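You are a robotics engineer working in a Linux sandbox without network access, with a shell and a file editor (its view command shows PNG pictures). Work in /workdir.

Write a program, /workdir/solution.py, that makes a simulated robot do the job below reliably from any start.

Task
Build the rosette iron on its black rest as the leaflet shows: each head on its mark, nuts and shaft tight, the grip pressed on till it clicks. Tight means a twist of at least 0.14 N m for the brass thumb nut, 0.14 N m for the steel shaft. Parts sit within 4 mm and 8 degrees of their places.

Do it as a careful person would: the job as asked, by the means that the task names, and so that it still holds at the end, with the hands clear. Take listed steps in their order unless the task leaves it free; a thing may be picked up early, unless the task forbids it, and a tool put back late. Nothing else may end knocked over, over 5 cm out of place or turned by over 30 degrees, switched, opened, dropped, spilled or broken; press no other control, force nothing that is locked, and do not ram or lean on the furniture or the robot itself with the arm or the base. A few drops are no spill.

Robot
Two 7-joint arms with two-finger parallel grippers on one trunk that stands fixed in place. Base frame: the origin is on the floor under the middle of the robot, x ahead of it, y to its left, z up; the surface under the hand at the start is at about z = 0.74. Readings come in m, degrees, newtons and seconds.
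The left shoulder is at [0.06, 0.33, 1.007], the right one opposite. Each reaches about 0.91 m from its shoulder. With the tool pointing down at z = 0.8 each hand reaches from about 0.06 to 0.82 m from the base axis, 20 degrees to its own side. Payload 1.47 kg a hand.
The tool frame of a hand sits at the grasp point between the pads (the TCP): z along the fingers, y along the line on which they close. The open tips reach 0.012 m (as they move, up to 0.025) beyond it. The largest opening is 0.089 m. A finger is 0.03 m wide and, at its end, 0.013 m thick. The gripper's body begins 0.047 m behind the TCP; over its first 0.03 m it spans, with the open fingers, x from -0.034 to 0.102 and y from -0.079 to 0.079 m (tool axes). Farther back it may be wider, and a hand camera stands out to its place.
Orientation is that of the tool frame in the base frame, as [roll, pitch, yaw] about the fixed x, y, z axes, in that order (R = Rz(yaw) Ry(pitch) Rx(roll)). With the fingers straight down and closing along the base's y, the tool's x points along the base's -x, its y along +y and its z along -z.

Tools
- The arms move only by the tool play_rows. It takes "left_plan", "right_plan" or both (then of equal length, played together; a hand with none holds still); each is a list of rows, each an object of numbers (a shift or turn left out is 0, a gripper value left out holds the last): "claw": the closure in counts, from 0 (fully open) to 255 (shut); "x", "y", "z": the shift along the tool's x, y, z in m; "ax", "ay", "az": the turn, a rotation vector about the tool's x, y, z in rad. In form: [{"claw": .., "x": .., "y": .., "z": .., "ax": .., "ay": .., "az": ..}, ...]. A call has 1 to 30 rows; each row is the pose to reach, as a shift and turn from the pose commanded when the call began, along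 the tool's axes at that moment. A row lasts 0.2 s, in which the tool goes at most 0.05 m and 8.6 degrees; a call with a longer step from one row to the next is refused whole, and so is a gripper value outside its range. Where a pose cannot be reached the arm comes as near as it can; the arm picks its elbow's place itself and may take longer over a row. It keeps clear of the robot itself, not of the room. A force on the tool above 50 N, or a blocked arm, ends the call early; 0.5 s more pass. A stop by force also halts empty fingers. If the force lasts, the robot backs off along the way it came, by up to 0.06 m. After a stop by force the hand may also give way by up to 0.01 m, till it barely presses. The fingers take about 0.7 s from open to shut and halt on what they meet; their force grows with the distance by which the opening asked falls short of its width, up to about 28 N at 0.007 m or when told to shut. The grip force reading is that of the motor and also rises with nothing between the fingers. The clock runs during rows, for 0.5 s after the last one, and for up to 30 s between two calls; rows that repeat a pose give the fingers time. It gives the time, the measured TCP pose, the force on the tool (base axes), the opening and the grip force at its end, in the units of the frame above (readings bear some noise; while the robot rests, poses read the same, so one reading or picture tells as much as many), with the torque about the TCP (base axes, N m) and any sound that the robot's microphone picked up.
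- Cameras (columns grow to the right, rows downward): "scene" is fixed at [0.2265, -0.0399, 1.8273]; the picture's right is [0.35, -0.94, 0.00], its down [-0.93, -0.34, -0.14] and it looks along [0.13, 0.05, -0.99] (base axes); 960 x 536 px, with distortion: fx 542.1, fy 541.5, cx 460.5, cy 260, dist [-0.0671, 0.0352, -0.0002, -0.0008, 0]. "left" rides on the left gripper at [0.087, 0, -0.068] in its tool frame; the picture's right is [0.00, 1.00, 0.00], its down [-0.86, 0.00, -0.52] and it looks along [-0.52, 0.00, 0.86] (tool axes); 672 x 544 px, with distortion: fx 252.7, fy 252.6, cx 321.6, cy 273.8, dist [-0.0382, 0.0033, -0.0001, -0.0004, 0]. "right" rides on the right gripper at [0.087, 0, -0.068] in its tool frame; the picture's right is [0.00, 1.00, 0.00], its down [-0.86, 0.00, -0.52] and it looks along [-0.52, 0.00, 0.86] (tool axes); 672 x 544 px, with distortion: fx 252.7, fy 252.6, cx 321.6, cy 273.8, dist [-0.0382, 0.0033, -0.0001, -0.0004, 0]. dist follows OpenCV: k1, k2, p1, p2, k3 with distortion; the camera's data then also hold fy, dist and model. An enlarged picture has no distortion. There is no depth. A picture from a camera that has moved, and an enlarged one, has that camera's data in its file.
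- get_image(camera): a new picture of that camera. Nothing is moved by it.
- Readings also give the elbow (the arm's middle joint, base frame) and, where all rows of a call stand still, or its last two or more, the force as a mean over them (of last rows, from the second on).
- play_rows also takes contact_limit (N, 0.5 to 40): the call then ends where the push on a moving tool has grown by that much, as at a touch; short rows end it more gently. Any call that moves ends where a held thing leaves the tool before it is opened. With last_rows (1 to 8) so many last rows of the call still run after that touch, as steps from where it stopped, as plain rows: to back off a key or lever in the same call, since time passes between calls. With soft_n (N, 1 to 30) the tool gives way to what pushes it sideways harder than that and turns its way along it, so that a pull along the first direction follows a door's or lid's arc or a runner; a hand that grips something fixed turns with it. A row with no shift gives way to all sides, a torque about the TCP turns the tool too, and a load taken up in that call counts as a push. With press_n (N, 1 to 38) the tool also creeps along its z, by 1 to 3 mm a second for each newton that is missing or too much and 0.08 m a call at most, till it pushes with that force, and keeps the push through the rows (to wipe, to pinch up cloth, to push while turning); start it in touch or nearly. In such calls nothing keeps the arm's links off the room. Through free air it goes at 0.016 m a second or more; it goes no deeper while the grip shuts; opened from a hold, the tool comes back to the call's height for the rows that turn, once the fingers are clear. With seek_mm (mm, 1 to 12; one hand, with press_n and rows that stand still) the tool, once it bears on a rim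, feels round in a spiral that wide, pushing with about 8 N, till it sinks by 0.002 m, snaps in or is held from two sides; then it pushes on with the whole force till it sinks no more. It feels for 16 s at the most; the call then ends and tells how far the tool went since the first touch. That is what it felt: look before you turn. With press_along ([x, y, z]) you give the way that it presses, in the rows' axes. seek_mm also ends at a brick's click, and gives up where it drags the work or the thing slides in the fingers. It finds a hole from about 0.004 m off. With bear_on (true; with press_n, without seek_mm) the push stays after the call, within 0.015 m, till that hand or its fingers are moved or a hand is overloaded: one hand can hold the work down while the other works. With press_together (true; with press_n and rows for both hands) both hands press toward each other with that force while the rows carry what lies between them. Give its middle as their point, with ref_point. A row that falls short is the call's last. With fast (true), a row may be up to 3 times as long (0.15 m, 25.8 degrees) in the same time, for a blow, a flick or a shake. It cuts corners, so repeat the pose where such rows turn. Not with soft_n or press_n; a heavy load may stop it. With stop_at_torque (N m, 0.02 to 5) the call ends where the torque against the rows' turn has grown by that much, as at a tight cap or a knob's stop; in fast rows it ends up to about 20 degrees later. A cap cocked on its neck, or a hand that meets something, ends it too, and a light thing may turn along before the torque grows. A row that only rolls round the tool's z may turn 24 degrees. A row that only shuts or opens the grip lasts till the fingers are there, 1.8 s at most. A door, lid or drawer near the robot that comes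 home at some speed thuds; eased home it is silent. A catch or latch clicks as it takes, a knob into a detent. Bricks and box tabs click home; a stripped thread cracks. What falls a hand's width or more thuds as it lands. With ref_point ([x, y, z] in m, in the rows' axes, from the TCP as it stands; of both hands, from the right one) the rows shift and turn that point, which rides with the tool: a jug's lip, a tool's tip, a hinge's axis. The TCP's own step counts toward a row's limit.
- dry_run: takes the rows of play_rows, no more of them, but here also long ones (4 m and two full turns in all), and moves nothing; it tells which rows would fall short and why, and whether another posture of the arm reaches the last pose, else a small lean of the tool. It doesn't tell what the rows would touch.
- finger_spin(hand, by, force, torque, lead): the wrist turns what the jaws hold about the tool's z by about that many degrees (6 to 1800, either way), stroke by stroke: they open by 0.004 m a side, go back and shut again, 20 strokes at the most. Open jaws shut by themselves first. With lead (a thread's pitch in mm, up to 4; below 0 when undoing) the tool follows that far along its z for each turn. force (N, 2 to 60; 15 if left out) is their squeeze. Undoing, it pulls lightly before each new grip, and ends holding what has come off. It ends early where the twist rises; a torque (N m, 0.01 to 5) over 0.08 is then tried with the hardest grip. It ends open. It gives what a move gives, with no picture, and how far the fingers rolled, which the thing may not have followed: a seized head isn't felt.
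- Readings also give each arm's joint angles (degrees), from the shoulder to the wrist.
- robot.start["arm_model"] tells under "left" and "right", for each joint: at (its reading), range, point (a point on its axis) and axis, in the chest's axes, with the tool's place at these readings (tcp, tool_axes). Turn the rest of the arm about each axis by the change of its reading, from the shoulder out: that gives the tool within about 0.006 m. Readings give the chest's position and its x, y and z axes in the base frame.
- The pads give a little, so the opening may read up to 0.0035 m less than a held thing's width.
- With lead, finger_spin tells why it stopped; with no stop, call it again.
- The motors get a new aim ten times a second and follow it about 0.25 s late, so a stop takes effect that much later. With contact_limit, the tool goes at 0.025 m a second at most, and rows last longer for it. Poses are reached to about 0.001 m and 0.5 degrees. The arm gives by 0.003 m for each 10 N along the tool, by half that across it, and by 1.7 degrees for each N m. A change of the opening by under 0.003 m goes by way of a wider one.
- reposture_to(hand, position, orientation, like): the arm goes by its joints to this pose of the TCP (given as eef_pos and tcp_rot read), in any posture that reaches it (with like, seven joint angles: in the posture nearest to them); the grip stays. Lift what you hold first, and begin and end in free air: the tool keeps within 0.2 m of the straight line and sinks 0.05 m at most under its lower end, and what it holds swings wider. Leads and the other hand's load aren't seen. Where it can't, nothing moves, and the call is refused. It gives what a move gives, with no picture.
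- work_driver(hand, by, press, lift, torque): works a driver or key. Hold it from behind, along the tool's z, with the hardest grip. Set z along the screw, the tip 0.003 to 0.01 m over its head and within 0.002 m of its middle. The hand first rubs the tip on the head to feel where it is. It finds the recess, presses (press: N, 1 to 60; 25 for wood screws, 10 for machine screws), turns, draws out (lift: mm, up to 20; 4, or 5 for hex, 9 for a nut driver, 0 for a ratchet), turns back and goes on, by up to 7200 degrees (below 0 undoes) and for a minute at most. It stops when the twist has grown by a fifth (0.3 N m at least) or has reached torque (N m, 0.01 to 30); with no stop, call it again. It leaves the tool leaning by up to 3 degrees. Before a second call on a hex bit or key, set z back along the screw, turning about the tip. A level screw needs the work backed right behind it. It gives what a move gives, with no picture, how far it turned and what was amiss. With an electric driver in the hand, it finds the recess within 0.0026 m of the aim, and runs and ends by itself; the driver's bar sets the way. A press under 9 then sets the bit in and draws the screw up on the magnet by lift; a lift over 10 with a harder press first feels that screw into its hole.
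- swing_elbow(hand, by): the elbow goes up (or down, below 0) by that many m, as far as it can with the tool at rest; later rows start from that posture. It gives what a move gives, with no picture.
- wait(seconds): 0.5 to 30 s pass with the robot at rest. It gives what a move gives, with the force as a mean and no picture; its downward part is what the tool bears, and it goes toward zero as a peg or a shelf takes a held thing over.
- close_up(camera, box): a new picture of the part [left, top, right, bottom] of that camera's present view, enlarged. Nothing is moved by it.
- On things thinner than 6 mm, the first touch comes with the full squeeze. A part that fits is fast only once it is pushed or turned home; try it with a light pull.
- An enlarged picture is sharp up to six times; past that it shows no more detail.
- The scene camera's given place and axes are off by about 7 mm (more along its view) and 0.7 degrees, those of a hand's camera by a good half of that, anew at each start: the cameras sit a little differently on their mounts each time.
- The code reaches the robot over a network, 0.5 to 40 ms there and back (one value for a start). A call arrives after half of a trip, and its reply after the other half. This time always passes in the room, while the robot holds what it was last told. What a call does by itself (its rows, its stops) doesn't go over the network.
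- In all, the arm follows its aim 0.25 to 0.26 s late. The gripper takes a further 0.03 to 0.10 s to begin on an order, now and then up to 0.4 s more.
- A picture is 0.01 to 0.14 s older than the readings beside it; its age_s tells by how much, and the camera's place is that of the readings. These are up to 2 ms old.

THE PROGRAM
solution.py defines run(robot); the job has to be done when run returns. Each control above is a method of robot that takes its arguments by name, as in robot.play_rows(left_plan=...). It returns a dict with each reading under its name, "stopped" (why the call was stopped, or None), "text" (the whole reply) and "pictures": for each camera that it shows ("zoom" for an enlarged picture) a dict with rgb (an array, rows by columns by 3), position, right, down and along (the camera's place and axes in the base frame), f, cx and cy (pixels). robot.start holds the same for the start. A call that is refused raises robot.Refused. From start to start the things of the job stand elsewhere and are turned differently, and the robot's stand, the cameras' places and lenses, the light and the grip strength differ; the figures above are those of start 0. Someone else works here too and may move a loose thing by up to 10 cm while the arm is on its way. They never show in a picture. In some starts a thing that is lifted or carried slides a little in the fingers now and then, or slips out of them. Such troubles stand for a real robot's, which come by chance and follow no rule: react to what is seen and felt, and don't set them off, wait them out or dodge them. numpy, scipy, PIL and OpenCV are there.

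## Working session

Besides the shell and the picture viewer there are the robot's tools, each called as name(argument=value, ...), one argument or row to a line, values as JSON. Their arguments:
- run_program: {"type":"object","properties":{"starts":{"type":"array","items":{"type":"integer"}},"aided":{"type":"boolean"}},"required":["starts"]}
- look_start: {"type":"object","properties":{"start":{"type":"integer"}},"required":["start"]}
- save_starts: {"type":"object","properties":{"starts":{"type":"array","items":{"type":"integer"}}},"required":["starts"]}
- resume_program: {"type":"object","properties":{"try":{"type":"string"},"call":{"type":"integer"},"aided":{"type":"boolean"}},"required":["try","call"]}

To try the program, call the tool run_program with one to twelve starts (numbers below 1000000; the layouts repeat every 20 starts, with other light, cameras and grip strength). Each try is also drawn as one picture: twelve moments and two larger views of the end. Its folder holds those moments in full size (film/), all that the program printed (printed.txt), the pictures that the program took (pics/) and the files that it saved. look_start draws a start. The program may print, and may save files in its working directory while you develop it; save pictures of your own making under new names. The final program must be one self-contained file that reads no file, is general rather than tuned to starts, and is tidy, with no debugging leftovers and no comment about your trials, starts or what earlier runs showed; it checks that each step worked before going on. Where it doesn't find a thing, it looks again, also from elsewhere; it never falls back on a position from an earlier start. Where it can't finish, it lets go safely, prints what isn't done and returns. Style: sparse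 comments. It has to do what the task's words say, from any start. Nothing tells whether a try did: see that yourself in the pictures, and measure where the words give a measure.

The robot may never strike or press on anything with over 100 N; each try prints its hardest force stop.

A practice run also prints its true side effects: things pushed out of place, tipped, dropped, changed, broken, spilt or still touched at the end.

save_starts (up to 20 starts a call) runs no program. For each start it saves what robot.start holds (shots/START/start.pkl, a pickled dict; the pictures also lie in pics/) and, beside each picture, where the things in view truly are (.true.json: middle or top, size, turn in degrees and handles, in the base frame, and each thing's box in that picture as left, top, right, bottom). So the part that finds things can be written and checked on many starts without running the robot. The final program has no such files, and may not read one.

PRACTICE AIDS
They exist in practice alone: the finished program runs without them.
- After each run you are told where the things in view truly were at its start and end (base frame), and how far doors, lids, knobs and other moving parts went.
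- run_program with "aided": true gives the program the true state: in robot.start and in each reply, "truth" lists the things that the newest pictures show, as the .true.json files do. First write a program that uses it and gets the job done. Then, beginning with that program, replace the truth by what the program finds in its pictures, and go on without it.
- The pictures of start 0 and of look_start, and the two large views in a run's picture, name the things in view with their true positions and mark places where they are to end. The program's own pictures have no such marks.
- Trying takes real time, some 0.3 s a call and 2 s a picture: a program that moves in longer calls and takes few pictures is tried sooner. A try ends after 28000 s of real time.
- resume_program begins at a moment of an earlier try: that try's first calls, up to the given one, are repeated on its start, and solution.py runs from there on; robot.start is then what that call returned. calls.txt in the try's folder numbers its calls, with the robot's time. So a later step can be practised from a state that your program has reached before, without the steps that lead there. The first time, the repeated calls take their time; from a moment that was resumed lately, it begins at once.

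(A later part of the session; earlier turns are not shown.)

```bash
cd /workdir; cat src/f_cell.py
```

```text
# ---------------------------------------------------------------- looking round

# how many, least match; in mm: height of the pinch, reach of the tips beyond it, opening before, width;
# in degrees: the tilt from which it drops back onto its foot, its tilt when it lies, other tilts after a fall
Part = namedtuple('Part', 'count least pinch depth opening width stands lies falls')
PARTS = {'cross': Part(1, 0.35, 11, 4.7, 40, 20, 35, 150, (15,)),
         **{kind: Part(1, 0.38, 32, 12, 36, 12, 33, 115, (15,)) for kind in HEADS},
         'guard': Part(1, 0.36, 5, 3.3, 76, 56, 70, 90, (20, 180, 160)),
         'grip': Part(1, 0.29, 58, 18, 48, 27, 5, 87, (70, 105)),
         'shaft': Part(1, 0.32, 47, 9.3, 36, 13, 7, 95, (78, 110)),
         'nut': Part(4, 0.26, 6, 4, 36, 21, 50, 90, (25, 45, 135, 155, 180))}


class Cell:
    """The two arms, and what they have seen of the bench."""

    def __init__(self, robot):
        self.robot = robot
        self.arms = [Arm(robot, hand) for hand in ('left', 'right')]
        self.bench = None

    def set_up(self):
        for arm in self.arms:
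            arm.reposture(pointing_down([0.44, arm.pose.p[1] + 0.08 * arm.side, 1.04], 90 * arm.side))
        self.bench = Bench(self.spot_rest())
        for arm, away in zip(self.arms, (0.34, -0.48)):
            arm.home = pointing_down([0.42, self.bench.rest.p[1] + away, 1.04], 0)
            arm.wall = self.bench.high[1] - 5 * MM
        for arm in self.arms[::-1]:
            self.take_turn(arm)
            self.set_camera(arm)
            for place in self.beat(arm):
                self.take_stock(self.look_over(arm, place, 0.35, -80 * arm.side))
        self.bench.rest = self.arms[0].rest

    def spot_rest(self):
        for shift in (0, -0.06, 0.12):
            for arm in self.arms:
                arm.move(Pose(arm.aim.p + [shift, 0, 0], arm.aim.R))
                rest = find_rest(arm.look(arm.aim.out(lattice(np.eye(3), 300, 300, 0, step=0.3) + [-0.1, 0, 0.3])))
                if rest is not None:
                    return rest
        raise Trouble('the rest was not found')

    def set_camera(self, arm):
        rest, views = self.bench.rest, []
        yaw = arm.bearing(rest.p)
        corners = rest.out(lattice(np.eye(3), 80, 80, 0, step=0.08))
        for swing, lean, ahead, aside, height in ((-80, 0, 0, 0, 0.13), (-40, 0, 0, 0.1, 0.2), (0, 0, -0.07, 0, 0.26),
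                                                  (0, 22, -0.03, 0, 0.17), (40, 0, 0, -0.1, 0.2), (80, 0, 0, 0, 0.13)):
            tool = pointing_down(rest.p + height * UP, yaw - swing * arm.side, lean)
            tool = Pose(tool.out([ahead, -aside * arm.side, 0]), tool.R)
            while arm.spare_reach(tool) < 0.02:
                tool.p -= 0.01 * unit((tool.p - arm.shoulder) * [1, 1, 0])
            self.travel(arm, tool, gap=0.088)
            views.append(arm.look(corners))
        arm.mount, arm.rest, _ = calibrate(views)

    def beat(self, arm, shift=0.0):
        """Places from over which an arm sees its side of the bench."""
        return [self.bench.rest.p + [dx - 0.04 + shift, (dy + shift) * arm.side, 0]
                for dx, dy in ((0, 0.09), (0.2, 0.09), (0.2, 0.33), (0, 0.33))]

    def take_turn(self, arm):
        """Gets the other arm out of the way."""
        other = self.arms[arm is self.arms[0]]
        if np.linalg.norm(other.aim.p - other.home.p) > 0.01:
            self.travel(other, other.home)

    def lifted(self, arm, pose, z):
        pose = pose.raised(max(z - pose.p[2], 0))
        for _ in range(12):
            if arm.spare_reach(pose) < 0.008:
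                pose.p -= 0.004 * unit((pose.p - arm.shoulder) * [1, 1, 0])
        return pose

    def travel(self, arm, goal, gap=None):
        """Up, across and down; by the joints where the elbow would not follow."""
        z = self.bench.headroom(arm.aim, goal, arm.load)
        way = [self.lifted(arm, pose, z) for pose in (arm.aim, goal) if pose.p[2] < z - MM] + [goal]
        if not arm.follows(arm.path(way)):
            if arm.aim.p[2] < z + 0.04:
                arm.move(self.lifted(arm, arm.aim, z + 0.045), settle=0)
            arm.reposture(self.lifted(arm, goal, z + 0.045))
            way = [goal]
        arm.move(*way, gap=gap)

    def choose(self, arm, options, hull, without=None, make=lambda tool: tool):
        """The best of (cost, tool pose, or what make turns into one) that is in reach and has room."""
        crowding, best = self.bench.crowding(hull, without), (100, None)
        for cost, option in sorted(options, key=lambda option: option[0]):
            if cost >= best[0]:
                break
            tool = make(option)
            if tool is not None and abs(arm.twist(tool)) < 155 and arm.spare_reach(tool) > 0.008:
                cost += abs(arm.twist(tool)) / 100 + abs(arm.twist(tool) - arm.twist(arm.aim)) / 80 + crowding(tool)
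                if cost < best[0] and arm.posture(tool) is not None:
                    best = cost, tool
        if best[1] is None:
            raise NoRoom(f'the {arm.hand} hand has no room or reach there')
        return best[1]

    def look_over(self, arm, place, distance, yaw):
        """A wide picture from above, with the hand near this yaw."""
        back = Pose(np.array([0.17 * distance, 0, -distance]) - arm.camera.p)
        options = []
        for swing, lean, share in product(range(-180, 180, 20), (0, 12, 24, -12), (0, 0.25, 0.5)):
            tool = pointing_down(place + share * (arm.home.p - place) * [1, 1, 0], yaw + swing, lean) * back
            cramped = max(0.3 - distances([tool.p], [arm.shoulder])[0, 0], 0)
            options.append((abs(swing) / 20 + abs(lean) / 3 + 100 * share + 80 * cramped, tool))
        self.travel(arm, self.choose(arm, options, hand_hull(0.089, 0.02)))
        field = lattice(np.diag([0.8, 1, 1]), 100, 100, 0, step=0.1) * distance / 0.21
        return arm.look((arm.aim * back.inverse()).out(field))

    def take_stock(self, view, lost=None):
        """Brings the list of loose parts up to date with a picture; gives the odd places if lost stays lost."""
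        bench = self.bench
        search = Search(view, bench)
        bench.note_ground(search)
        for thing in [t for t in bench.loose if view.sees(t.bounds(4 * MM)).all()]:
            thing.pose = fit([view], thing.shape, thing.pose, (2, 2, 0.01, 0.01, 0.01, 3))[0]
            thing.score = search.belief(thing)
            if thing.score < 1:
                bench.loose.remove(thing)
        for kind in PARTS:
            if kind == 'nut':
                search.hide('brass', [t for t in bench.loose if t.kind == 'grip'] + list(bench.built.values()))
            if sum(thing.kind == kind for thing in bench.built.values()) < PARTS[kind].count:
                self.seek_standing(search, kind, False)
        if lost is None or not bench.lacks(lost):
            return []
        search.ground |= search.on_rest
        self.seek_standing(search, lost, True)
        return self.seek_fallen(search, lost) if bench.lacks(lost) and lost != 'nut' else []

    def seek_standing(self, search, kind, on_rest):
        view, tries = search.view, PARTS[kind].count + 1 + 2 * (kind in Search.DISCS or on_rest)
        reach = {'nut': 4, 'shaft': 11}.get(kind, 7)
        for guess in search.guesses(kind, 12):
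            place = view.on_plane(view.project(guess.p), self.bench.level(guess.p))
            rivals = self.rivals(Thing(kind, guess))
            if any(rival.kind == kind for rival in rivals):
                tries -= 1
            elif tries > 0 and self.bench.on_rest(place) == on_rest and not any(rival.score > 1.25 for rival in rivals):
                tries -= 1
                starts = scan([view], SHAPES[kind], [Pose(place, guess.R)], lattice(np.eye(3), reach, reach, 0), 2)
                spread = (6, 6, 0.5, 0.01, 0.01, 6) if kind == 'nut' else (6, 6, 3, 5, 5, 6)
                self.admit(search, Thing(kind, best_fit([view], SHAPES[kind], starts, spread, keep=1)[0]))

    def seek_fallen(self, search, kind):
        view, bench, part, shape = search.view, self.bench, PARTS[kind], SHAPES[kind]
        known = bench.loose + list(bench.built.values())
        spots = search.patches('orange', known, 2) if kind in ('grip', 'guard') else search.tangles(known, 4)
        anchor, reach = (7 * MM, 22) if kind in HEADS else (shape.height / 2, 14 if kind in ('grip', 'guard') else 54)
        found = []
        for place in spots:
            poses = [bench.lay(kind, Pose([*place, 0], R) * Pose(-anchor * UP))
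                     for R in shape.attitudes((0, part.lies, *part.falls), 12 if kind in HEADS else 8)]
            poses = [pose for pose in poses if not (shape.period and view.edge_on(pose))]
            starts = scan([view], shape, poses, lattice(np.eye(3), reach, reach, 0, step=2 * MM), 8, 1.0)
            thing = Thing(kind, best_fit([view], shape, starts, (6, 6, 3, 8, 8, 8))[0])
            if not (shape.period and view.edge_on(thing.pose)) and not self.rivals(thing):
                found.append(thing)
        if found:
            self.admit(search, max(found, key=search.belief))
        return spots if bench.lacks(kind) else []

    def rivals(self, thing):
        return [other for other in self.bench.loose if other.covers(thing.middle, 4 * MM)]

    def admit(self, search, thing):
        thing.score, rivals = search.belief(thing), self.rivals(thing)
        doubts = sum(other.kind == thing.kind and other.covers(thing.middle, 0.01) for other in self.bench.doubted)
        needed = max([1 + 0.3 * doubts] + [rival.score for rival in rivals])
        if thing.score > needed and search.view.sees(thing.bounds(0)).mean() > 0.9:
            self.bench.loose = [other for other in self.bench.loose if other not in rivals] + [thing]

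    def look_for(self, arm, kind, places, yaw=None):
        """Looks over these places, and over whatever is odd there, till a part of this kind turns up."""
        yaw = split_turn(arm.aim.R)[0] if yaw is None else yaw
        known, seen = sum(thing.kind == kind for thing in self.bench.loose), np.zeros((0, 2))
        queue = [(np.array([*place[:2], BENCH]), 0.34) for place in places]
        while queue and self.bench.lacks(kind) and sum(thing.kind == kind for thing in self.bench.loose) <= known:
            place, distance = queue.pop(0)
            if distances(seen, [place]).min(initial=1) > (0.1 if distance > 0.3 else 0.03):
                seen = np.vstack([seen, place[:2]])
                with suppress(NoRoom):
                    odd = self.take_stock(self.look_over(arm, place, distance, yaw), kind)
                    queue += [(np.r_[spot, BENCH], 0.24) for spot in odd[:2] if distance > 0.3]

    def candidates(self, kind):
        """The loose parts of this kind; it looks again if it knows of none."""
        for (shift, yaw), arm in product(((0.0, 80), (-0.05, -40), (0.07, 0)), self.arms[::1 if kind in HEADS else -1]):
            if not any(thing.kind == kind for thing in self.bench.loose):
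                self.take_turn(arm)
                self.look_for(arm, kind, self.beat(arm, shift), yaw * arm.side)
        found = [thing for thing in self.bench.loose if thing.kind == kind]
        if not found:
            self.bench.doubted.clear()
            raise Lost(f'the {kind} was not found')
        return found
```

```bash
cd /workdir; cat src/g_hands.py
```

```text
# ---------------------------------------------------------------- handling parts

def grasp(kind, yaw, lean=0, shift=0, lift=0):
    """The tool's pose in the frame of the part that it is to hold."""
    part = PARTS[kind]
    back = (part.depth - lift) * MM - finger_tip(part.width * MM)
    return pointing_down(UP * part.pinch * MM, yaw, lean) * Pose([shift * MM, 0, back])


def levelled(pose):
    """The nearest pose that is upright or upside down."""
    way = UP * np.sign(pose.R[2, 2])
    return Pose(pose.p, turn(np.cross(pose.R[:, 2], way)) @ pose.R)


def askew(hold):
    return 180 - hold.tilt


class Handler(Cell):
    def fetch(self, kind, seat):
        """Takes a part of this kind so that it can be brought to the seat; stands it up or nearer first."""
        for _ in range(7):
            arm, thing = min(product(self.arms, self.candidates(kind)), key=lambda pair: self.effort(*pair, seat))
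            self.take_turn(arm)
            self.examine(arm, thing, seat)
            self.pick(arm, thing, seat)
            if askew(arm.load.pose) < 28 and self.spare(arm, seat.p) > 0:
                with suppress(NoRoom):
                    self.placing(arm, seat)
                    return arm
            self.set_down(arm, seat)
        raise Trouble(f'the {kind} could not be taken upright')

    def spare(self, arm, place):
        """The arm's reach to spare over a place, less a safe distance from the other hand."""
        other = self.arms[arm is self.arms[0]]
        reach = arm.spare_reach(pointing_down([*place[:2], place[2] + 0.12], 0))
        return min(reach - 0.015, arm.side * (place[1] - other.home.p[1]) - 0.27)

    def effort(self, arm, thing, seat):
        here, there = self.spare(arm, thing.pose.p), self.spare(arm, seat.p)
        parked = np.linalg.norm(arm.aim.p - arm.home.p) < 0.01
        return (2 * (here < 0) - 20 * min(here, 0) + (there < 0) - 3 * min(here, there, 0.08) + 0.1 * parked
                + thing.pose.tilt / 100 + 1.5 * thing.failures.count(arm.hand) - 0.5 * min(thing.score, 1.5)
                - 5 * self.bench.on_rest(thing.middle) * (len(thing.failures) < 2))

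    def plan_grasp(self, arm, thing, seat, leeway=0.0):
        """The grasp with room for the fingers that is most nearly square to the part."""
        kind, part, pose = thing.kind, PARTS[thing.kind], thing.pose.raised(leeway)
        uphill = np.arctan2(pose.R[2, 1], pose.R[2, 0]) / DEG
        yaws = np.arange(0, 360, 15) if abs(pose.tilt - 90) > 74 else [uphill, uphill + 180]
        if kind == 'cross':
            yaws = np.arange(0, 360, 90)
        hull = hand_hull(part.opening * MM, part.width * MM)
        floor = thing.lowest + leeway + MM
        zs = np.arange(part.pinch - 12, part.pinch + 12, 0.5) * MM
        band = np.outer(zs[np.interp(zs, *thing.shape.profile.T, left=0, right=0) > (part.width / 2 - 0.4) * MM], UP)
        options = []
        for yaw, lean in product(yaws, range(-180, 180, 6)):
            tool = pose * grasp(kind, yaw, lean)
            if tool.tilt > 117:
                cost = (abs(lean) - max(pose.tilt - 62, 0)) / 2 + (180 - tool.tilt) ** 2 / 220 + 8 * (lean != 0)
                cost += 25 * sum(abs(wrap(split_turn(tool.R)[0] - hit, 180)) < 25 for hit in thing.blocked)
                if thing.shape.period == 360 and pose.tilt < 30:
                    cost += 40 * (abs(arm.twist(seat * grasp(kind, yaw))) > 140)
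                options += [(cost + 1.8 * abs(shift) + 12 * lift, (yaw, lean, shift, lift * part.depth))
                            for shift, lift in product((0, -4, 4, -7, 7, -10, 10), (0, 0.2, 0.4, 0.6, 0.8))]

        def make(option):
            hand = grasp(kind, *option)
            tool, (x, _, z) = pose * hand, hand.into(band).T
            covered = (np.abs(x) < 13.5 * MM) & (z < finger_tip(part.width * MM) - 3 * MM)
            if covered.sum() > 5 and tool.out(hull[hull[:, 2] > 0.015])[:, 2].min() > floor:
                cloud = hand.into(thing.shape.cloud)
                if not any(inside_hand(cloud, gap * MM).any() for gap in (part.width + 3, part.opening)):
                    return tool if arm.spare_reach(self.short_of(tool, thing)) > 0.008 else None
            return None
        return self.choose(arm, options, hull, thing, make)

    def short_of(self, tool, thing):
        """The pose from which the fingers go in."""
        top = max(thing.pose.out(thing.shape.cloud)[:, 2].max() + 0.01, BENCH + 0.05)
        lowest = tool.out([[-0.015, 0, 0.025], [0.015, 0, 0.025], [0.114, 0, -0.05]])[:, 2].min()
        return tool * Pose([0, 0, (top - lowest) / tool.R[2, 2]])

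    def examine(self, arm, thing, seat):
        """Measures a loose part in a picture from above and one from where the fingers would go in."""
        part, yaw = PARTS[thing.kind], split_turn(arm.aim.R)[0]
        thing.failures.append(arm.hand)
        with suppress(NoRoom):
            yaw = split_turn(self.plan_grasp(arm, thing, seat, 0.005).R)[0]
        wide = self.look_over(arm, thing.middle, 0.27, yaw)
        self.take_stock(wide)
        if thing in self.bench.loose:
            try:
                above = self.short_of(self.plan_grasp(arm, thing, seat, 0.005), thing)
                self.travel(arm, above, gap=part.opening * MM)
            except NoRoom:
                self.look_over(arm, thing.middle, 0.22, yaw + 120)
            pose, score = self.measure([wide, arm.look(thing.bounds(0.012))], thing)
            if score > 0.85 * part.least:
                thing.pose = pose
                return
            self.bench.doubt(thing)
        self.look_for(arm, thing.kind, [thing.middle])
        raise Trouble(f'the {thing.kind} is not where it was')

    def measure(self, views, thing):
        """Fits a loose part to two views; a nut or the guard may lie any way up."""
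        kind, shape = thing.kind, thing.shape
        shifts = lattice(np.eye(3), 4.5, 4.5, 7.5, step=1.5 * MM)
        if self.bench.on_rest(thing.middle):
            shifts = np.vstack([shifts + far * unit(views[0].eye.p - thing.middle) for far in np.arange(0, 0.07, 0.012)])
        guesses = [[thing.pose]]
        if kind in ('nut', 'guard'):
            tilts = (PARTS[kind].lies, *PARTS[kind].falls) if kind == 'nut' else ()
            groups = [[R] for R in shape.attitudes((0, 180), 360)] + [shape.attitudes([t], 20) for t in tilts if t < 180]
            guesses += [[Pose(thing.middle, R) * Pose(-UP * shape.height / 2) for R in group] for group in groups]
        found = []
        for poses in guesses:
            starts = poses[:1] + scan(views, shape, poses, shifts, 2 if len(poses) == 1 else 4, 0.7)
            pose, score = best_fit(views, shape, starts, (4, 4, 4, 8, 8, 8), keep=2)
            if 90 - abs(pose.tilt - 90) < (10 if kind == 'nut' else 2):
                pose, score = fit(views, shape, levelled(pose), (2, 2, 2, 0.01, 0.01, 3), blurs=(0.7, 0.5, 0.35, 0.22))
            found.append((pose, score))
        return max(found, key=lambda pair: pair[1] + 0.015 * (pair[0].tilt < 1))

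    def pick(self, arm, thing, seat):
        part = PARTS[thing.kind]
        tool = self.plan_grasp(arm, thing, seat)
        above = self.short_of(tool, thing)
        if not self.go_near(arm, above, part.opening * MM):
            if fit([arm.look(thing.bounds(0.012))], thing.shape, thing.pose, (1, 1, 1, 2, 2, 2))[1] < 0.6 * part.least:
                raise Trouble(f'the {thing.kind} has moved')
        if arm.touch(tool, 4, 4 * MM):
            if np.linalg.norm(arm.pose.p - tool.p) > 2 * MM:
                thing.blocked.append(split_turn(tool.R)[0])
                arm.move(above, step=0.02)
                raise Trouble(f'the fingers met something beside the {thing.kind}')
            arm.move(arm.aim.raised(1.5 * MM), settle=0)
        arm.grip()
        if abs(arm.gap - part.width * MM) > 3.5 * MM:
            arm.grip(part.opening * MM)
            arm.move(above, step=0.02)
            self.bench.doubt(thing)
            self.look_for(arm, thing.kind, [thing.middle])
            raise Trouble(f'the fingers missed the {thing.kind}')
        hold = arm.pose.inverse() * thing.pose
        pinch = hold.out(UP * part.pinch * MM)
        R = turn(np.cross(hold.R[:, 2], unit(hold.R[:, 2] * [1, 0, 1]))) @ hold.R
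        self.bench.loose.remove(thing)
        arm.load = Thing(thing.kind, Pose([pinch[0], arm.jaws[1], pinch[2]], R) * Pose(-UP * part.pinch * MM))
        arm.trail = [thing.middle]

    def go_near(self, arm, tool, gap=None):
        """Straight to a pose if it is close by, else by way of free air; tells whether it was close."""
        near = distances([tool.p], [arm.aim.p])[0, 0] < 0.015 and np.linalg.norm(turn_of(tool.R @ arm.aim.R.T)) < 20 * DEG
        if near:
            arm.move(tool, gap=gap)
        else:
            self.travel(arm, tool, gap)
        return near

    def placing(self, arm, seat):
        """The seat, turned by the part's symmetry to suit the wrist."""
        hold, width = arm.load.pose, PARTS[arm.load.kind].width * MM
        clear = seat.raised(4 * MM)
        options = [(0, clear.spun(yaw) * hold.inverse()) for yaw in range(0, 360, arm.load.shape.period or 15)]
        return (self.choose(arm, options, hand_hull(width + 0.012, width)) * hold).raised(-4 * MM)

    def present(self, arm, seat, height, around):
        """Brings the load over its seat and takes a picture of both."""
        self.go_near(arm, (seat * arm.load.pose.inverse()).raised(height))
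        held = Thing(arm.load.kind, arm.pose * arm.load.pose)
        view = arm.look(np.vstack([held.bounds(8 * MM), held.bounds(0) - 0.025 * UP, around]))
        self.check_hold(arm, view)
        return view

    def check_hold(self, arm, view):
        """Finds how the load lies in the fingers; it may have slid and swung about the pads."""
        load, part, axes = arm.load, PARTS[arm.load.kind], view.tool.R
        pose, score = fit([view], load.shape, view.tool * load.pose, (0.8, 0.5, 0.4, 0.5, 0.7, 2), axes)
        pinch = Pose(load.pose.out(UP * part.pinch * MM))
        swung = [view.tool * pinch * Pose([0, 0, 0], turn([0, pitch * DEG, 0])) * pinch.inverse() * load.pose
                 for pitch in range(-24, 25, 4)]
        slide = min(load.shape.height / MM / 2, 18)
        shifts = lattice(axes, 5 + slide * abs(axes[2, 0]), 0, slide + 3) - slide * MM * UP
        slid, slid_score = best_fit([view], load.shape, scan([view], load.shape, swung, shifts, 5), (3, 0.5, 3, 0.5, 4, 2), axes)
        if slid_score > 1.15 * score + 0.02:
            pose, score = slid, slid_score
        load.score = score / part.least
        if load.score < 0.6:
            raise Trouble(f'the {load.kind} does not lie in the fingers as it was taken')
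        load.pose = view.tool.inverse() * pose
        if askew(load.pose) < 10:
            arm.jaws[1] += 0.5 * (load.pose.out(UP * part.pinch * MM)[1] - arm.jaws[1])

    def insert(self, arm, seat, joint, nudges):
        """Lowers the load onto its mate; gives the height over the seat that it got to."""
        hold = arm.load.pose
        for nudge in nudges:
            tool = Pose(seat.p + [*nudge, 0], seat.R) * hold.inverse()
            arm.move(tool.raised(max(arm.aim.p[2] - tool.p[2], joint.entry + 3 * MM)))
            for limit in (3, 4, 5):
                arm.touch(tool.raised(joint.low - 2 * MM), limit, 2 * MM)
                height = (arm.pose * hold).p[2] - seat.p[2]
                if height < joint.high or arm.reading('wrist_force')[2] > 2 and height > joint.entry - 2.5 * MM:
                    break
            if height < joint.high:
                break
            arm.move(tool.raised(max(height, joint.entry) + 3 * MM), step=0.02, settle=0)
        return height

    def release(self, arm):
        """Lets go and rises clear of the part."""
        thing, arm.load = Thing(arm.load.kind, arm.pose * arm.load.pose), None
        arm.grip(PARTS[thing.kind].width * MM + 0.012)
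        self.withdraw(arm, thing)
        return thing

    def withdraw(self, arm, thing):
        away = self.short_of(arm.aim, thing) * Pose([0, 0, -0.012])
        if arm.aim.into(away.p)[2] < 0:
            arm.move(self.lifted(arm, away, 0), step=0.025)

    def plan_set_down(self, arm, seat):
        """The tool's pose over a free place, with the load upright if it can be, else so that it lies best."""
        load, part = arm.load, PARTS[arm.load.kind]
        takers = [other for other in self.arms if self.spare(other, seat.p) > 0]

        def allowed(place):
            far = distances([place], [arm.shoulder])[0, 0] > 0.36
            return far and self.spare(arm, place) > 0.01 and any(self.spare(other, place) > 0.01 for other in takers)

        def make(option):
            spot, swing, tool = option
            tool = upright(spot, arm.bearing(spot) + swing) * tool
            return tool if arm.spare_reach(tool * Pose([0, 0, -0.07])) > 0.01 else None

        spots = self.bench.free_spots(arm.aim.p, max(load.shape.reach, load.shape.height / 3), allowed)
        hull = hand_hull(part.width * MM + 0.012, part.width * MM)
        square = np.arctan2(load.pose.R[0, 2], -load.pose.R[2, 2]) / DEG
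        options = []
        for lean in wrap(square + np.arange(0, 360, 5)):
            tool = pointing_down([0, 0, 0], 0, lean)
            held = Thing(load.kind, tool * load.pose)
            drop = max(held.lowest - tool.out(hull[hull[:, 2] > 0.015])[:, 2].min() + MM, 0)
            tilt = held.pose.tilt
            cost = tilt / 3 if tilt < part.stands else 35 + abs(tilt - part.lies) * (1 if tilt < 120 else 0.6)
            if abs(lean) < 72:
                tool.p -= [*held.middle[:2], held.lowest - drop]
                for (k, spot), swing in product(enumerate(spots), range(-150, 151, 30)):
                    away = 0 if tilt < part.stands else abs(wrap(swing + 180 * (held.pose.R[0, 2] > 0))) / 10
                    options.append((cost + drop / MM + k / 2 + away + lean ** 2 / 500, (spot, swing, tool)))
        return self.choose(arm, options, hull, make=make)

    def set_down(self, arm, seat):
        load = arm.load
        for _ in range(3):
            tool, hold = self.plan_set_down(arm, seat), load.pose
            self.travel(arm, tool.raised(0.05))
            with suppress(Trouble):
                self.check_hold(arm, arm.look(Thing(load.kind, arm.pose * hold).bounds(0.02)))
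            if np.linalg.norm(turn_of(load.pose.R @ hold.R.T)) < 3 * DEG:
                break
        arm.touch(tool.raised(-0.008), 3, 2 * MM)
        if load.score > 0.6 and Thing(load.kind, arm.pose * load.pose).lowest > self.bench.level(tool.p) + 0.012:
            self.bench.bumps.append(tool.p)
            load.score = 0
            arm.move(tool.raised(0.05), step=0.02)
            raise Trouble(f'something is in the way of the {load.kind}')
        thing = self.release(arm)
        if thing.pose.tilt < 5:
            self.bench.loose.append(Thing(thing.kind, levelled(thing.pose)))
        else:
            self.look_for(arm, thing.kind, [thing.middle])
```

```bash
cd /workdir; cat src/h_job.py; cat src/z_dev.py exp/slip.py
```

```text
# ---------------------------------------------------------------- the leaflet's steps

SHOULDER, CROSS_TOP, HUB_TOP, GUARD_SEAT, GRIP_SEAT = 0.046, 0.004, 0.018, 0.048, 0.059
NUDGES = [np.zeros((1, 2)), np.vstack([[0, 0], polar(1.3 * MM, np.arange(0, 360, 90) * DEG)]),
          polar(2.2 * MM, np.arange(30, 360, 60) * DEG)]

# heights over the seat: where the part first meets its mate, and between which it has gone on
Joint = namedtuple('Joint', 'entry low high')
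JOINTS = {kind: Joint(*np.array(heights) * MM) for kind, heights in {
    **dict.fromkeys(HEADS, (4, -3, 1.8)), 'cross': (20, -3, 2), 'nut': (16, 3.2, 9), 'shaft': (12, 2, 9),
    'guard': (47, -3, 2), 'grip': (43, -3, 20)}.items()}

NUT_PITCH, NUT_TURNS, SHAFT_PITCH, SHAFT_TURNS = 1.0 * MM, 6, 1.25 * MM, 4
PUSH, LIFT, SNUG, TIGHT = 14, 6, 0.1, 0.2


def kind_of_part(name):
    return name.split()[-1]


class Job(Handler):
    def __init__(self, robot):
        super().__init__(robot)
        self.started, self.fast = set(), set()

    def mates(self, name):
        return {'cross': HEADS, 'nut': name.split()[:1], 'shaft': ['cross'], 'guard': ['shaft'],
                'grip': ['shaft']}.get(kind_of_part(name), [])

    def seat(self, name, arm):
        """Where a part ends up, from what is known of its mates."""
        kind, mates = kind_of_part(name), [self.bench.built[mate].pose for mate in self.mates(name)]
        if kind in HEADS:
            return arm.rest * SEATS[kind]
        if kind == 'cross':
            studs = np.array([complex(*pose.p[:2]) for pose in mates])
            yaw = np.angle(-((studs - studs.mean()) ** 4).sum()) / 4 / DEG
            return upright([studs.mean().real, studs.mean().imag, POCKETS + SHOULDER], yaw)
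        height = {'nut': CROSS_TOP, 'shaft': HUB_TOP, 'guard': HUB_TOP + GUARD_SEAT, 'grip': HUB_TOP + GRIP_SEAT}[kind]
        return upright([*mates[0].out(0.1 * UP * (kind in ('guard', 'grip')))[:2], POCKETS + SHOULDER + height])

    def locate(self, view, name, spread=(1, 1, 0.2, 0.2, 0.2, 2)):
        """Refreshes the pose of a part that is already built in; tells whether it was seen."""
        thing = self.bench.built[name]
        pose, score = fit([view], thing.shape, thing.pose, spread, blurs=(1.0, 0.6, 0.35, 0.22))
        if score > 0.6 * PARTS[thing.kind].least:
            thing.pose = pose
        return thing.pose is pose

    def nearest_arm(self, thing, seat):
        arm = min(self.arms, key=lambda arm: self.effort(arm, thing, seat))
        self.take_turn(arm)
        return arm

    def sits(self, thing, seat):
        off, joint = seat.inverse() * thing.pose, JOINTS[thing.kind]
        square = thing.kind not in HEADS or abs(wrap(off.yaw, thing.shape.period)) < 4
        upright_enough = off.tilt < (2.5 if thing.shape.period else 8)
        return square and upright_enough and np.hypot(*off.p[:2]) < 3 * MM and joint.low - MM < off.p[2] < joint.high + MM

    def place(self, name):
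        """Puts a part onto its mates and sees that it sits there."""
        kind, bench = kind_of_part(name), self.bench
        seat = self.seat(name, self.arms[0])
        there = [thing for thing in bench.loose if thing.kind == kind and thing.covers(seat.p, 3 * MM)]
        if there:
            arm = self.nearest_arm(there[0], seat)
            self.examine(arm, there[0], seat)
            if self.sits(there[0], self.seat(name, arm)):
                bench.loose.remove(there[0])
                bench.built[name] = there[0]
                return
        arm = self.fetch(kind, seat)
        seat = self.lower(arm, name)
        thing = self.release(arm)
        view = arm.look(thing.bounds(8 * MM))
        heights = np.arange(thing.pose.p[2], seat.p[2], -2 * MM)[1:] if kind == 'grip' else []
        starts = [thing.pose] + [upright([*seat.p[:2], z]) for z in heights]
        thing.pose, score = best_fit([view], thing.shape, starts, (1.5, 1.5, 0.5, 2, 2, 4))
        if score < 0.6 * PARTS[kind].least or not self.sits(thing, seat):
            bench.loose.append(thing)
            raise Trouble(f'the {kind} does not sit in its place')
        thing.pose = upright([*thing.pose.p[:2], (seat if thing.shape.period else thing.pose).p[2]], thing.pose.yaw)
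        bench.built[name] = thing

    def lower(self, arm, name):
        """Brings the load to its seat and gives the seat; the hand still holds it."""
        kind = arm.load.kind
        joint, mates = JOINTS[kind], self.mates(name)
        for nudges in NUDGES:
            seat = self.placing(arm, self.seat(name, arm))
            things = [self.bench.built[mate] for mate in mates] or [Thing(kind, seat)]
            view = self.present(arm, seat, joint.entry + 0.034, np.vstack([thing.bounds(0) for thing in things]))
            for mate in mates:
                self.locate(view, mate)
            if askew(arm.load.pose) > 32 or abs(arm.gap - PARTS[kind].width * MM) > 5 * MM:
                raise Trouble(f'the {kind} has shifted in the fingers')
            seat = self.placing(arm, self.seat(name, arm))
            self.arms[0].clicked = self.arms[1].clicked = False
            height = self.insert(arm, seat, joint, nudges)
            if joint.low < height < joint.high:
                return seat
            arm.move(arm.aim.raised(max(joint.entry + 0.01 - height, 0.002)), step=0.02, settle=0)
            if kind == 'nut' and height < joint.low:
                arm.load.pose = arm.load.pose * Pose(UP * arm.load.shape.height, np.diag([1.0, -1, -1]))
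                raise Trouble('the nut did not catch the thread; it may be upside down')
        raise Trouble(f'the {kind} did not go on')

    def straddle(self, name, height, width, lean=0, shift=0, orbit=0):
        """Brings an open hand round a built part, the tips about this height over its seat."""
        thing = self.bench.built[name]
        arm = self.nearest_arm(thing, thing.pose)
        thing.failures.append(arm.hand)
        hand = pointing_down([0, 0, 0], 0, lean) * Pose(np.array([shift, 0, 4 * MM - finger_tip(width)]) - arm.jaws)
        opening, seat = width + 0.01, self.seat(name, arm).raised(height + 4 * MM)

        def make(yaw):
            ends = [seat.spun(yaw - way) * hand for way in (0, orbit)]
            roomy = all(arm.spare_reach(self.short_of(tool, thing)) > 0.01 and abs(arm.twist(tool)) < 150 for tool in ends)
            return ends[0] if roomy and arm.posture(ends[1]) is not None else None

        now = split_turn(arm.aim.R)[0]
        options = [(abs(swing) / 200, now + swing) for swing in range(-180, 180, 15)]
        swept = [(hand.inverse() * upright([0, 0, 0], -share * orbit) * hand).out(BODY) for share in (0, 0.33, 0.67, 1)]
        tool = self.choose(arm, options, np.vstack(swept), thing, make)
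        self.go_near(arm, self.short_of(tool, thing) * Pose([0, 0, -0.012]), opening)
        view = arm.look(np.vstack([self.bench.built[other].bounds(0) for other in (name, *self.mates(name))]))
        for mate in self.mates(name):
            self.locate(view, mate)
        centre = self.seat(name, arm).p + UP * (height + 4 * MM)
        tool = Pose(tool.p + centre - seat.p, tool.R)
        above = self.short_of(tool, thing)
        arm.move(above)
        if arm.touch(tool, 5, 3 * MM) and np.linalg.norm(arm.pose.p - tool.p) > 1.5 * MM:
            arm.move(above, step=0.02)
            raise Trouble(f'the fingers did not get round the {thing.kind}')
        thing.failures.pop()
        span = (arm.twist(tool) - orbit, arm.twist(tool)) if lean else (-150, 150)
        return arm, Stance(centre, hand.inverse().p, np.round(hand.R.T @ -UP, 9), opening, *span)

    def run_down(self, arm, stance, degrees, pitch):
        strokes = int(np.ceil(degrees / 300))
        for _ in range(strokes):
            if arm.drive(stance, degrees / strokes, 24, PUSH, pitch, SNUG):
                break

    def pull_tight(self, arm, stance, stroke, push):
        """Turns on slowly till the twist is felt, and felt again at once."""
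        for limit in [TIGHT] * 3 + [0.85 * TIGHT] * 5:
            if arm.drive(stance, stroke, stroke / 26, push, 0, limit) and arm.drive(stance, 39, 3, push, 0, limit):
                return
        raise Trouble('the thread does not come tight')

    def head_error(self, arm, head):
        """How far a head is turned off its mark, anticlockwise."""
        thing = self.bench.built[head]
        view = arm.look(thing.bounds(3 * MM))
        spun = [thing.pose.spun(yaw) for yaw in range(0, thing.shape.period, 3)]
        starts = scan([view], thing.shape, spun, lattice(np.eye(3), 1, 1, 0))
        pose, score = best_fit([view], thing.shape, starts, (1, 1, 0.2, 0.2, 0.2, 4))
        if score < 0.2:
            raise Trouble(f'the {head} head is not seen')
        thing.pose = pose
        return wrap(pose.yaw - arm.rest.yaw, thing.shape.period)

    def true_up(self, arm, head, stance):
        """Turns a head onto its mark by its loose nut, which it follows when slightly lifted."""
        error, follows = self.head_error(arm, head) - 0.8, 1.0
        for _ in range(8):
            if abs(error) < 2.2:
                break
            stroke = np.clip(error / follows, -130, 50)
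            stance = stance._replace(centre=np.r_[self.bench.built[head].pose.p[:2], stance.centre[2]])
            arm.drive(stance, stroke, max(3, abs(stroke) / 25), -LIFT, 0, SNUG if stroke > 0 else None)
            before, error = error, self.head_error(arm, head) - 0.8
            follows = np.clip((before - error) / stroke, 0.7 * follows, 1)

    def tighten_nut(self, name):
        """The head tends to turn along, so it is turned back before the nut is pulled tight."""
        head, nut = name.split()[0], self.bench.built[name]
        arm, stance = self.straddle(name, 4 * MM, PARTS['nut'].width * MM)
        if name not in self.started:
            self.started.add(name)
            self.run_down(arm, stance, 360 * NUT_TURNS - 80, NUT_PITCH)
        for _ in range(4):
            self.true_up(arm, head, stance)
            self.pull_tight(arm, stance, 108, PUSH)
            if abs(self.head_error(arm, head)) < 4:
                self.fast.add(name)
                break
            arm.drive(stance, -70, 4, PUSH)
        nut.pose = self.seat(name, arm)
        self.withdraw(arm, nut)
        if name not in self.fast:
            raise Trouble(f'the {head} head does not stay on its mark')

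    def tighten_shaft(self, name):
        """Runs it down by the stem, then takes the knurled foot from aslant, where the fingers have more purchase."""
        shaft = self.bench.built[name]
        arm, stance = self.straddle(name, 42 * MM, PARTS['shaft'].width * MM)
        self.run_down(arm, stance, 360 * SHAFT_TURNS + 360, SHAFT_PITCH)
        shaft.pose = self.seat(name, arm)
        self.withdraw(arm, shaft)
        arm, stance = self.straddle(name, 4 * MM, 23 * MM, -36, 7 * MM, 54)
        self.pull_tight(arm, stance, 54, 0)
        self.fast.add(name)
        self.withdraw(arm, shaft)

    def press_grip(self, name):
        """Presses on the grip's top, unless it has already clicked home in the fingers."""
        grip = self.bench.built[name]
        if self.clicked() and grip.pose.p[2] < self.seat(name, self.arms[0]).p[2] + 3 * MM:
            self.fast.add(name)
            return
        arm = self.nearest_arm(grip, grip.pose)
        seat = self.seat(name, arm)
        top = pointing_down(seat.p + UP * (grip.shape.height + finger_tip(0)), split_turn(arm.aim.R)[0])
        self.go_near(arm, top.raised(JOINTS['grip'].high + 0.012))
        arm.grip()
        for force in (6, 12, 20):
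            felt = arm.touch(top.raised(-0.018), force, MM)
            if felt and abs(arm.pose.p[2] - top.p[2]) < 3 * MM and (self.clicked() or force == 20):
                self.fast.add(name)
                break
        arm.move(top.raised(0.04), step=0.02)
        if name not in self.fast:
            raise Trouble('the grip did not click home')

    def clicked(self):
        return any(arm.clicked for arm in self.arms)

    def steps(self):
        """(what, method, part, where it is noted once done), in the leaflet's order."""
        built, fast = self.bench.built, self.fast
        steps = [(f'the {kind} head on its mark', self.place, kind, built) for kind in HEADS]
        steps += [('the cross on the studs', self.place, 'cross', built)]
        for head in sorted(HEADS, key=lambda kind: self.spare(self.arms[1], (self.bench.rest * SEATS[kind]).p)):
            steps += [(f'a nut on the {head} head', self.place, f'{head} nut', built),
                      (f'the nut on the {head} head tight', self.tighten_nut, f'{head} nut', fast)]
        return steps + [('the shaft on the cross', self.place, 'shaft', built),
                        ('the shaft tight', self.tighten_shaft, 'shaft', fast),
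                        ('the guard on the shaft', self.place, 'guard', built),
                        ('the grip on the shaft', self.place, 'grip', built),
                        ('the grip pressed home', self.press_grip, 'grip', fast)]

    def recover(self, name):
        """Frees the hands after a trouble, and looks for what has fallen."""
        for arm in self.arms:
            if arm.load:
                load, arm.load = arm.load, None
                arm.grip()
                if arm.gap > 3 * MM:
                    arm.load = load
                    self.set_down(arm, self.bench.rest)
                else:
                    self.after_fall(arm, name, Thing(load.kind, arm.pose * load.pose))

    def after_fall(self, arm, name, thing):
        bench, kind = self.bench, thing.kind
        start, end = arm.trail[0], thing.middle
        if bench.on_rest(end, 0.06):
            view = self.look_over(arm, bench.rest.p, 0.27, split_turn(arm.aim.R)[0])
            seat = upright(self.seat(name, arm).p, thing.pose.yaw)
            rise = JOINTS[kind].entry / 2
            starts = scan([view], thing.shape, [seat.raised(rise)], lattice(np.eye(3), 4, 4, rise / MM + 2))
            self.admit(Search(view, bench), Thing(kind, best_fit([view], thing.shape, starts, (3, 3, 3, 4, 4, 6))[0]))
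            if 'cross' not in bench.built:
                self.check_heads(arm, view)
            self.take_stock(view, kind)
        if bench.lacks(kind):
            self.look_for(arm, kind, [start + share * (end - start) for share in (0.1, 0.55, 1, 1.4)])

    def check_heads(self, arm, view):
        for kind in [kind for kind in HEADS if kind in self.bench.built]:
            head = self.bench.built[kind]
            if not (self.locate(view, kind, (2, 2, 0.5, 2, 2, 4)) and self.sits(head, self.seat(kind, arm))):
                self.bench.loose.append(self.bench.built.pop(kind))

    def build(self):
        """Works through the steps; gives those that are not done."""
        steps, failures = self.steps(), Counter()
        while todo := [step for step in steps if step[2] not in step[3]]:
            what, method, name, _ = todo[0]
            if failures[what] >= 14:
                break
            try:
                self.recover(name)
                method(name)
            except Exception as trouble:
                print(f'{what}: {trouble}')
                failures[what] += 7 if isinstance(trouble, Lost) else 1
        return [step[0] for step in todo]

    def clear_hands(self):
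        for arm in self.arms:
            for _ in range(2):
                with suppress(Exception):
                    if arm.load:
                        self.set_down(arm, self.bench.rest)
            with suppress(Exception):
                if arm.load:
                    arm.touch(arm.aim.raised(BENCH - arm.aim.p[2]), 3, 4 * MM)
                    self.release(arm)
            for _ in range(2):
                with suppress(Exception):
                    if np.linalg.norm(arm.aim.p - arm.home.p) > 0.01:
                        self.travel(arm, arm.home)


def run(robot):
    job = Job(robot)
    for _ in range(3):
        try:
            job.set_up()
            break
        except Exception as trouble:
            print(f'Looking round: {trouble}')
    else:
        print('Not done: no part of the iron is built.')
        return
    left = job.build()
    job.clear_hands()
    print(f'Not done: {"; ".join(left)}.' if left else 'The iron is built.')


# ================= development only
import pickle, time, traceback, sys, builtins
np.set_printoptions(precision=2, suppress=True, linewidth=200)
class Halt(BaseException): pass
class Dev:
    cap = 2200; out = None; views = []; t = 0; truth = []; n = 0
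def say(*a):
    if Dev.out is None: Dev.out = open('trace.txt', 'w')
    builtins.print(f'[{Dev.n} {Dev.t:.0f}]', *a, file=Dev.out, flush=True)
def ps(p): return f'{np.round(p.p * 1000, 1)} yaw {p.yaw:.1f} tilt {p.tilt:.1f}'
class Spy:
    def __init__(s, robot): s.r = robot; s.start = robot.start; s.Refused = robot.Refused
    def __getattr__(s, name):
        def f(**kw):
            try: r = getattr(s.r, name)(**kw)
            except s.Refused as e: say('REFUSED', name, str(e)[:300]); raise
            Dev.n += 1; Dev.t = r.get('t', Dev.t)
            if Dev.t > Dev.cap: raise Halt
            if 'truth' in r and r['truth']: Dev.truth = r['truth']
            h = kw.get('hand') or ('left' if 'left_plan' in kw else 'right' if 'right_plan' in kw else None)
            extra = ' | '.join(x for x in r['text'].split('\n') if not x.startswith(('t:', 'left_', 'right_', 'chest', 'left joints', 'right joints', 'stops so', 'truth')))
            if h and name != 'dry_run':
                o = {k: v for k, v in kw.items() if not k.endswith('_plan') and k not in ('hand', 'like', 'position', 'orientation', 'ref_point')}
                say('    ', h[0], name, len(kw.get(h + '_plan', [])), o or '', np.round(np.array(r[h + '_eef_pos']) * 1000, 1), r[h + '_tcp_rot'], 'F', r[h + '_wrist_force'], 'Mz', r[h + '_moment'][2], 'gap', r[h + '_finger_gap'], 'q', np.round(r[h + '_joint angles']).astype(int).tolist(), extra[:330].replace('the force on the tool changed by as much as was asked', 'TOUCH').replace('; the commanded pose now lies on the row\'s line, as far along as the tool', ''))
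            return r
        return f
def hook(cls, name, after=None, before=None):
    old = getattr(cls, name) if isinstance(cls, type) else cls[name]
    def new(*a, **k):
        if before: before(*a, **k)
        r = old(*a, **k)
        if after: after(r, *a, **k)
        return r
    if isinstance(cls, type): setattr(cls, name, new)
    else: cls[name] = new
def truth_of(kind, pose):
    c = pose.out([0, 0, SHAPES[kind].height / 2]); T = [t for t in Dev.truth if kind in t['name']]
    if not T: return ''
    t = min(T, key=lambda t: np.linalg.norm(c - t['centre']))
    return f"ERR {np.round((c - t['centre']) * 1000, 1)} tyaw {wrap(t['yaw'] + 90 - pose.yaw, SHAPES[kind].period or 1e-9):.1f} ttilt {t['tilt']}"
def note_view(v, arm, points):
    v.n = Dev.n
    fr = sys._getframe(2)
    Dev.views.append(dict(n=Dev.n, hand=arm.hand, tag=fr.f_code.co_name, pic={k: x for k, x in v.picture.items() if k != 'rgb'}, tool=(v.tool.p, v.tool.R), gap=v.gap, mount=arm.mount, gain=arm.gain,
        load=arm.load and (arm.load.kind, arm.load.pose.p, arm.load.pose.R), truth=Dev.truth, built={k: (t.kind, t.pose.p, t.pose.R) for k, t in (JOB[0].bench.built if JOB[0].bench else {}).items()},
        loose=[(t.kind, t.pose.p, t.pose.R, t.score) for t in (JOB[0].bench.loose if JOB[0].bench else [])], rest=arm.rest and (arm.rest.p, arm.rest.R)))
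    say('  look', arm.hand, fr.f_code.co_name, 'f', v.f)
    pickle.dump(Dev.views, open('views.pkl', 'wb'))
JOB = []
hook(Arm, 'look', note_view)
hook(Job, '__init__', lambda r, s, robot: JOB.append(s))
hook(globals(), 'calibrate', lambda r, v: say('CAL', r[0][:3] * 1e3, r[0][3:] / DEG, ps(r[1]), 'rms', round(r[2] * 1e3, 3)))
hook(Cell, 'take_stock', lambda r, s, v, lost=None: say('  stock', lost, len(r), ', '.join(f'{t.kind} {t.pose.p[0]:.3f} {t.pose.p[1]:.3f} t{t.pose.tilt:.0f} {t.score:.2f}' for t in s.bench.loose if lost in (None, t.kind))) or lost and say('  LOST', lost, 'truth', [(t['centre'], t['tilt']) for t in Dev.truth if lost in t['name'] and abs(t['centre'][2] - 0.805) > 0.0005], 'known', [(np.round(t.middle, 3).tolist(), round(t.pose.tilt), round(t.score, 2)) for t in s.bench.loose if t.kind == lost]))
hook(Handler, 'measure', lambda r, s, v, t: say('  measure', t.kind, ps(r[0]), f'score {r[1]:.2f}', truth_of(t.kind, r[0])))
hook(Handler, 'pick', lambda r, s, arm, *a: say('  picked', arm.hand, arm.load.kind, ps(arm.load.pose), 'lean', round(180 - arm.aim.tilt)))
hook(Handler, 'release', lambda r, s, arm: say('  released', r.kind, ps(r.pose), 'lean', round(180 - arm.aim.tilt)))
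hook(Handler, 'check_hold', lambda r, s, arm, v: say('  hold', arm.load.kind, ps(arm.load.pose), f'score {arm.load.score:.2f}', truth_of(arm.load.kind, v.tool * arm.load.pose)), lambda s, arm, v: say('  prior', ps(arm.load.pose)))
hook(Handler, 'insert', lambda r, s, arm, seat, *a: say('  inserted', arm.load.kind, round(r * 1e3, 1)), lambda s, arm, seat, *a: say('  insert at', ps(seat)))
hook(Job, 'locate', lambda r, s, v, name, *a: say('  locate', name, r, ps(s.bench.built[name].pose), f'score {match(v, s.bench.built[name].shape, s.bench.built[name].pose):.2f}', truth_of(s.bench.built[name].kind, s.bench.built[name].pose)))
hook(Job, 'sits', lambda r, s, t, seat: say('  sits', r, t.kind, ps(seat.inverse() * t.pose), truth_of(t.kind, t.pose)))
hook(Job, 'head_error', lambda r, s, arm, head: say('  HEAD', head, arm.hand[0], round(r, 1), [(t['yaw']) for t in Dev.truth if np.hypot(*(np.array(t['centre'][:2]) - s.bench.built[head].pose.p[:2])) < 0.012]))
for _m in ('place', 'tighten_nut', 'tighten_shaft', 'press_grip'):
    hook(Job, _m, lambda r, s, name: say('DONE', name, f'cpu {time.process_time():.0f}'), lambda s, name, _m=_m: say('STEP', _m, name))
import builtins
def print(*a):
    e = sys.exc_info()[1]
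    if e is not None and not isinstance(e, Halt):
        say('TROUBLE', *a)
        if not isinstance(e, Trouble): say(traceback.format_exc())
    builtins.print(f'[{Dev.n}]', *[str(x)[:110] for x in a])
_run = run
def run(robot):
    try:
        _run(Spy(robot))
    except Halt:
        print('halted')
    except BaseException:
        say(traceback.format_exc()); raise
    finally:
        print('t', Dev.t, 'calls', Dev.n, 'cpu', round(time.process_time()))

# experiment: let go of the load on the way now and then
SLIP = dict(p=0.3, rng=None, last=None, kinds=None, most=6, n=0)
_play = Arm.play
def play(self, rows, **options):
    if SLIP['rng'] is None: SLIP['rng'] = np.random.default_rng(int(abs(self.robot.start['right_eef_pos'][0]) * 1e4 + abs(self.robot.start['left_eef_pos'][1]) * 1e8))
    rng = SLIP['rng']
    if self.load is not None and self.load is not SLIP['last'] and not options and len(rows) > 5:
        SLIP['last'] = self.load; kind = self.load.kind
        first = kind not in SLIP.setdefault('seen', set())
        p = {'nut': 0.25, 'shaft': 0.7, 'grip': 0.7, 'guard': 0.5, 'cross': 0.4}.get(kind, 0.25) if first else 0.06
        if rng.random() < p and SLIP['n'] < SLIP['most']:
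            SLIP['seen'].add(kind); SLIP['n'] += 1
            k = int(rng.integers(1, max(2, min(len(rows) - 3, 7))))
            rows = [dict(r) for r in rows[:k + 3]]
            rows[k]['claw'] = claw_for(self.gap + 0.014); rows[k + 2]['claw'] = 255
            say('DROP', kind, 'row', k)
            load, self.load = self.load, None
            _play(self, rows); _play(self, [{'claw': 255}])
            self.load = load; self.take_aim_from_readings()
            raise Trouble(f'the {kind} slipped (made)')
    return _play(self, rows, **options)
Arm.play = play
```

```bash
cd /workdir; cat tools/ev.sh tools/tr.sh; ls runs/020_start64 runs/020_start64/* | head -30; tools/ev.sh 020_start64 120 175 260
```

```text
#!/bin/bash
# ev.sh run from to : events only
/workdir/tools/tr.sh $1 $2 $3 400 | grep -v "^\[[0-9 ]*\] [lr] " | grep -v " prior \| stock \|insert at" | cut -c1-${4:-170}
#!/bin/bash
# tr.sh run from to [width]
awk -v a=$2 -v b=$3 '{n=substr($1,2)+0; if(n>=a&&n<=b)print}' /workdir/runs/$1/trace.txt | grep -v "  look \(left\|right\)" | sed 's/; the commanded pose is now the measured one//; s/play_rows//; s/contact_limit/cl/; s/stopped in row/stop/; s/(left hand)//; s/(right hand)//; s/   */ /g' | cut -c1-${4:-210}
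runs/020_start64/calls.txt
runs/020_start64/film.png
runs/020_start64/printed.txt
runs/020_start64/solution.py
runs/020_start64/trace.txt
runs/020_start64/views.pkl

runs/020_start64:
calls.txt
film.png
printed.txt
solution.py
trace.txt
views.pkl
[125 189] measure star [624.9 194.2 739.7] yaw 31.6 tilt 0.0 score 0.57 ERR [ 0.9 -1.8 -0.3] tyaw 0.4 ttilt 0
[128 195] picked left star [-1.6 1.1 43.9] yaw -44.9 tilt 179.9 lean 0
[128 195] DROP star row 5
[130 199] TROUBLE the star head on its mark: the star slipped (made)
[135 204] locate flower True [490.1 32.2 749. ] yaw 0.9 tilt 0.2 score 0.65 ERR [ 0.1 1.1 -0. ] tyaw 0.1 ttilt 0
[135 204] sits True flower [0.3 1.1 0.3] yaw 0.8 tilt 0.2 ERR [ 0.1 1.1 -0. ] tyaw 0.1 ttilt 0
[135 204] locate wheel True [490.4 -48.6 748.9] yaw 0.4 tilt 0.1 score 0.73 ERR [-0.5 0.4 -0.1] tyaw -0.4 ttilt 0
[135 204] sits True wheel [0.5 0.3 0.2] yaw 0.4 tilt 0.1 ERR [-0.5 0.4 -0.1] tyaw -0.4 ttilt 0
[135 204] LOST star truth [([0.561, 0.139, 0.758], 108)] known []
[139 218] LOST star truth [([0.561, 0.139, 0.758], 108)] known [([0.56, 0.139, 0.762], 105, np.float64(1.12))]
[139 218] STEP place star
[147 237] measure star [585.3 120.2 765.5] yaw -102.6 tilt 107.5 score 0.41 ERR [-1.5 -0.8 -2.5] tyaw 24.6 ttilt 108
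[148 239] TROUBLE the star head on its mark: the left arm did not get through: stop 5 : the arm was blocked (forearm on something outside)
[148 239] STEP place star
[152 245] measure star [585. 120.3 765.8] yaw -102.9 tilt 107.5 score 0.45 ERR [-1.7 -0.7 -2.1] tyaw 24.9 ttilt 108
[157 254] picked left star [30.9 1.1 28.7] yaw 105.6 tilt 101.8 lean 29
[157 254] REFUSED row 5 steps farther than a row can; nothing moved
[157 254] TROUBLE the star head on its mark: row 5 steps farther than a row can; nothing moved
[157 254] Traceback (most recent call last):
[158 256] REFUSED row 5 steps farther than a row can; nothing moved
[158 256] TROUBLE the star head on its mark: row 5 steps farther than a row can; nothing moved
[158 256] Traceback (most recent call last):
[159 257] REFUSED row 5 steps farther than a row can; nothing moved
[159 257] TROUBLE the star head on its mark: row 5 steps farther than a row can; nothing moved
[159 257] Traceback (most recent call last):
[160 258] REFUSED row 5 steps farther than a row can; nothing moved
[160 258] TROUBLE the star head on its mark: row 5 steps farther than a row can; nothing moved
[160 258] Traceback (most recent call last):
[161 260] REFUSED row 5 steps farther than a row can; nothing moved
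[161 260] TROUBLE the star head on its mark: row 5 steps farther than a row can; nothing moved
[161 260] Traceback (most recent call last):
[162 261] REFUSED row 5 steps farther than a row can; nothing moved
[162 261] TROUBLE the star head on its mark: row 5 steps farther than a row can; nothing moved
[162 261] Traceback (most recent call last):
[163 262] REFUSED row 5 steps farther than a row can; nothing moved
[163 262] TROUBLE the star head on its mark: row 5 steps farther than a row can; nothing moved
[163 262] Traceback (most recent call last):
[164 264] REFUSED row 5 steps farther than a row can; nothing moved
[164 264] TROUBLE the star head on its mark: row 5 steps farther than a row can; nothing moved
[164 264] Traceback (most recent call last):
[165 265] REFUSED row 5 steps farther than a row can; nothing moved
[165 265] TROUBLE the star head on its mark: row 5 steps farther than a row can; nothing moved
[165 265] Traceback (most recent call last):
[166 266] REFUSED row 5 steps farther than a row can; nothing moved
[166 266] TROUBLE the star head on its mark: row 5 steps farther than a row can; nothing moved
[166 266] Traceback (most recent call last):
[167 268] REFUSED row 5 steps farther than a row can; nothing moved
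[167 268] TROUBLE the star head on its mark: row 5 steps farther than a row can; nothing moved
[167 268] Traceback (most recent call last):
[168 269] REFUSED row 5 steps farther than a row can; nothing moved
[168 269] TROUBLE the star head on its mark: row 5 steps farther than a row can; nothing moved
[168 269] Traceback (most recent call last):
[168 269] REFUSED row 5 steps farther than a row can; nothing moved
[168 269] REFUSED row 5 steps farther than a row can; nothing moved
[171 276] released star [584.6 120.2 765.7] yaw -102.7 tilt 107.6 lean 29
```

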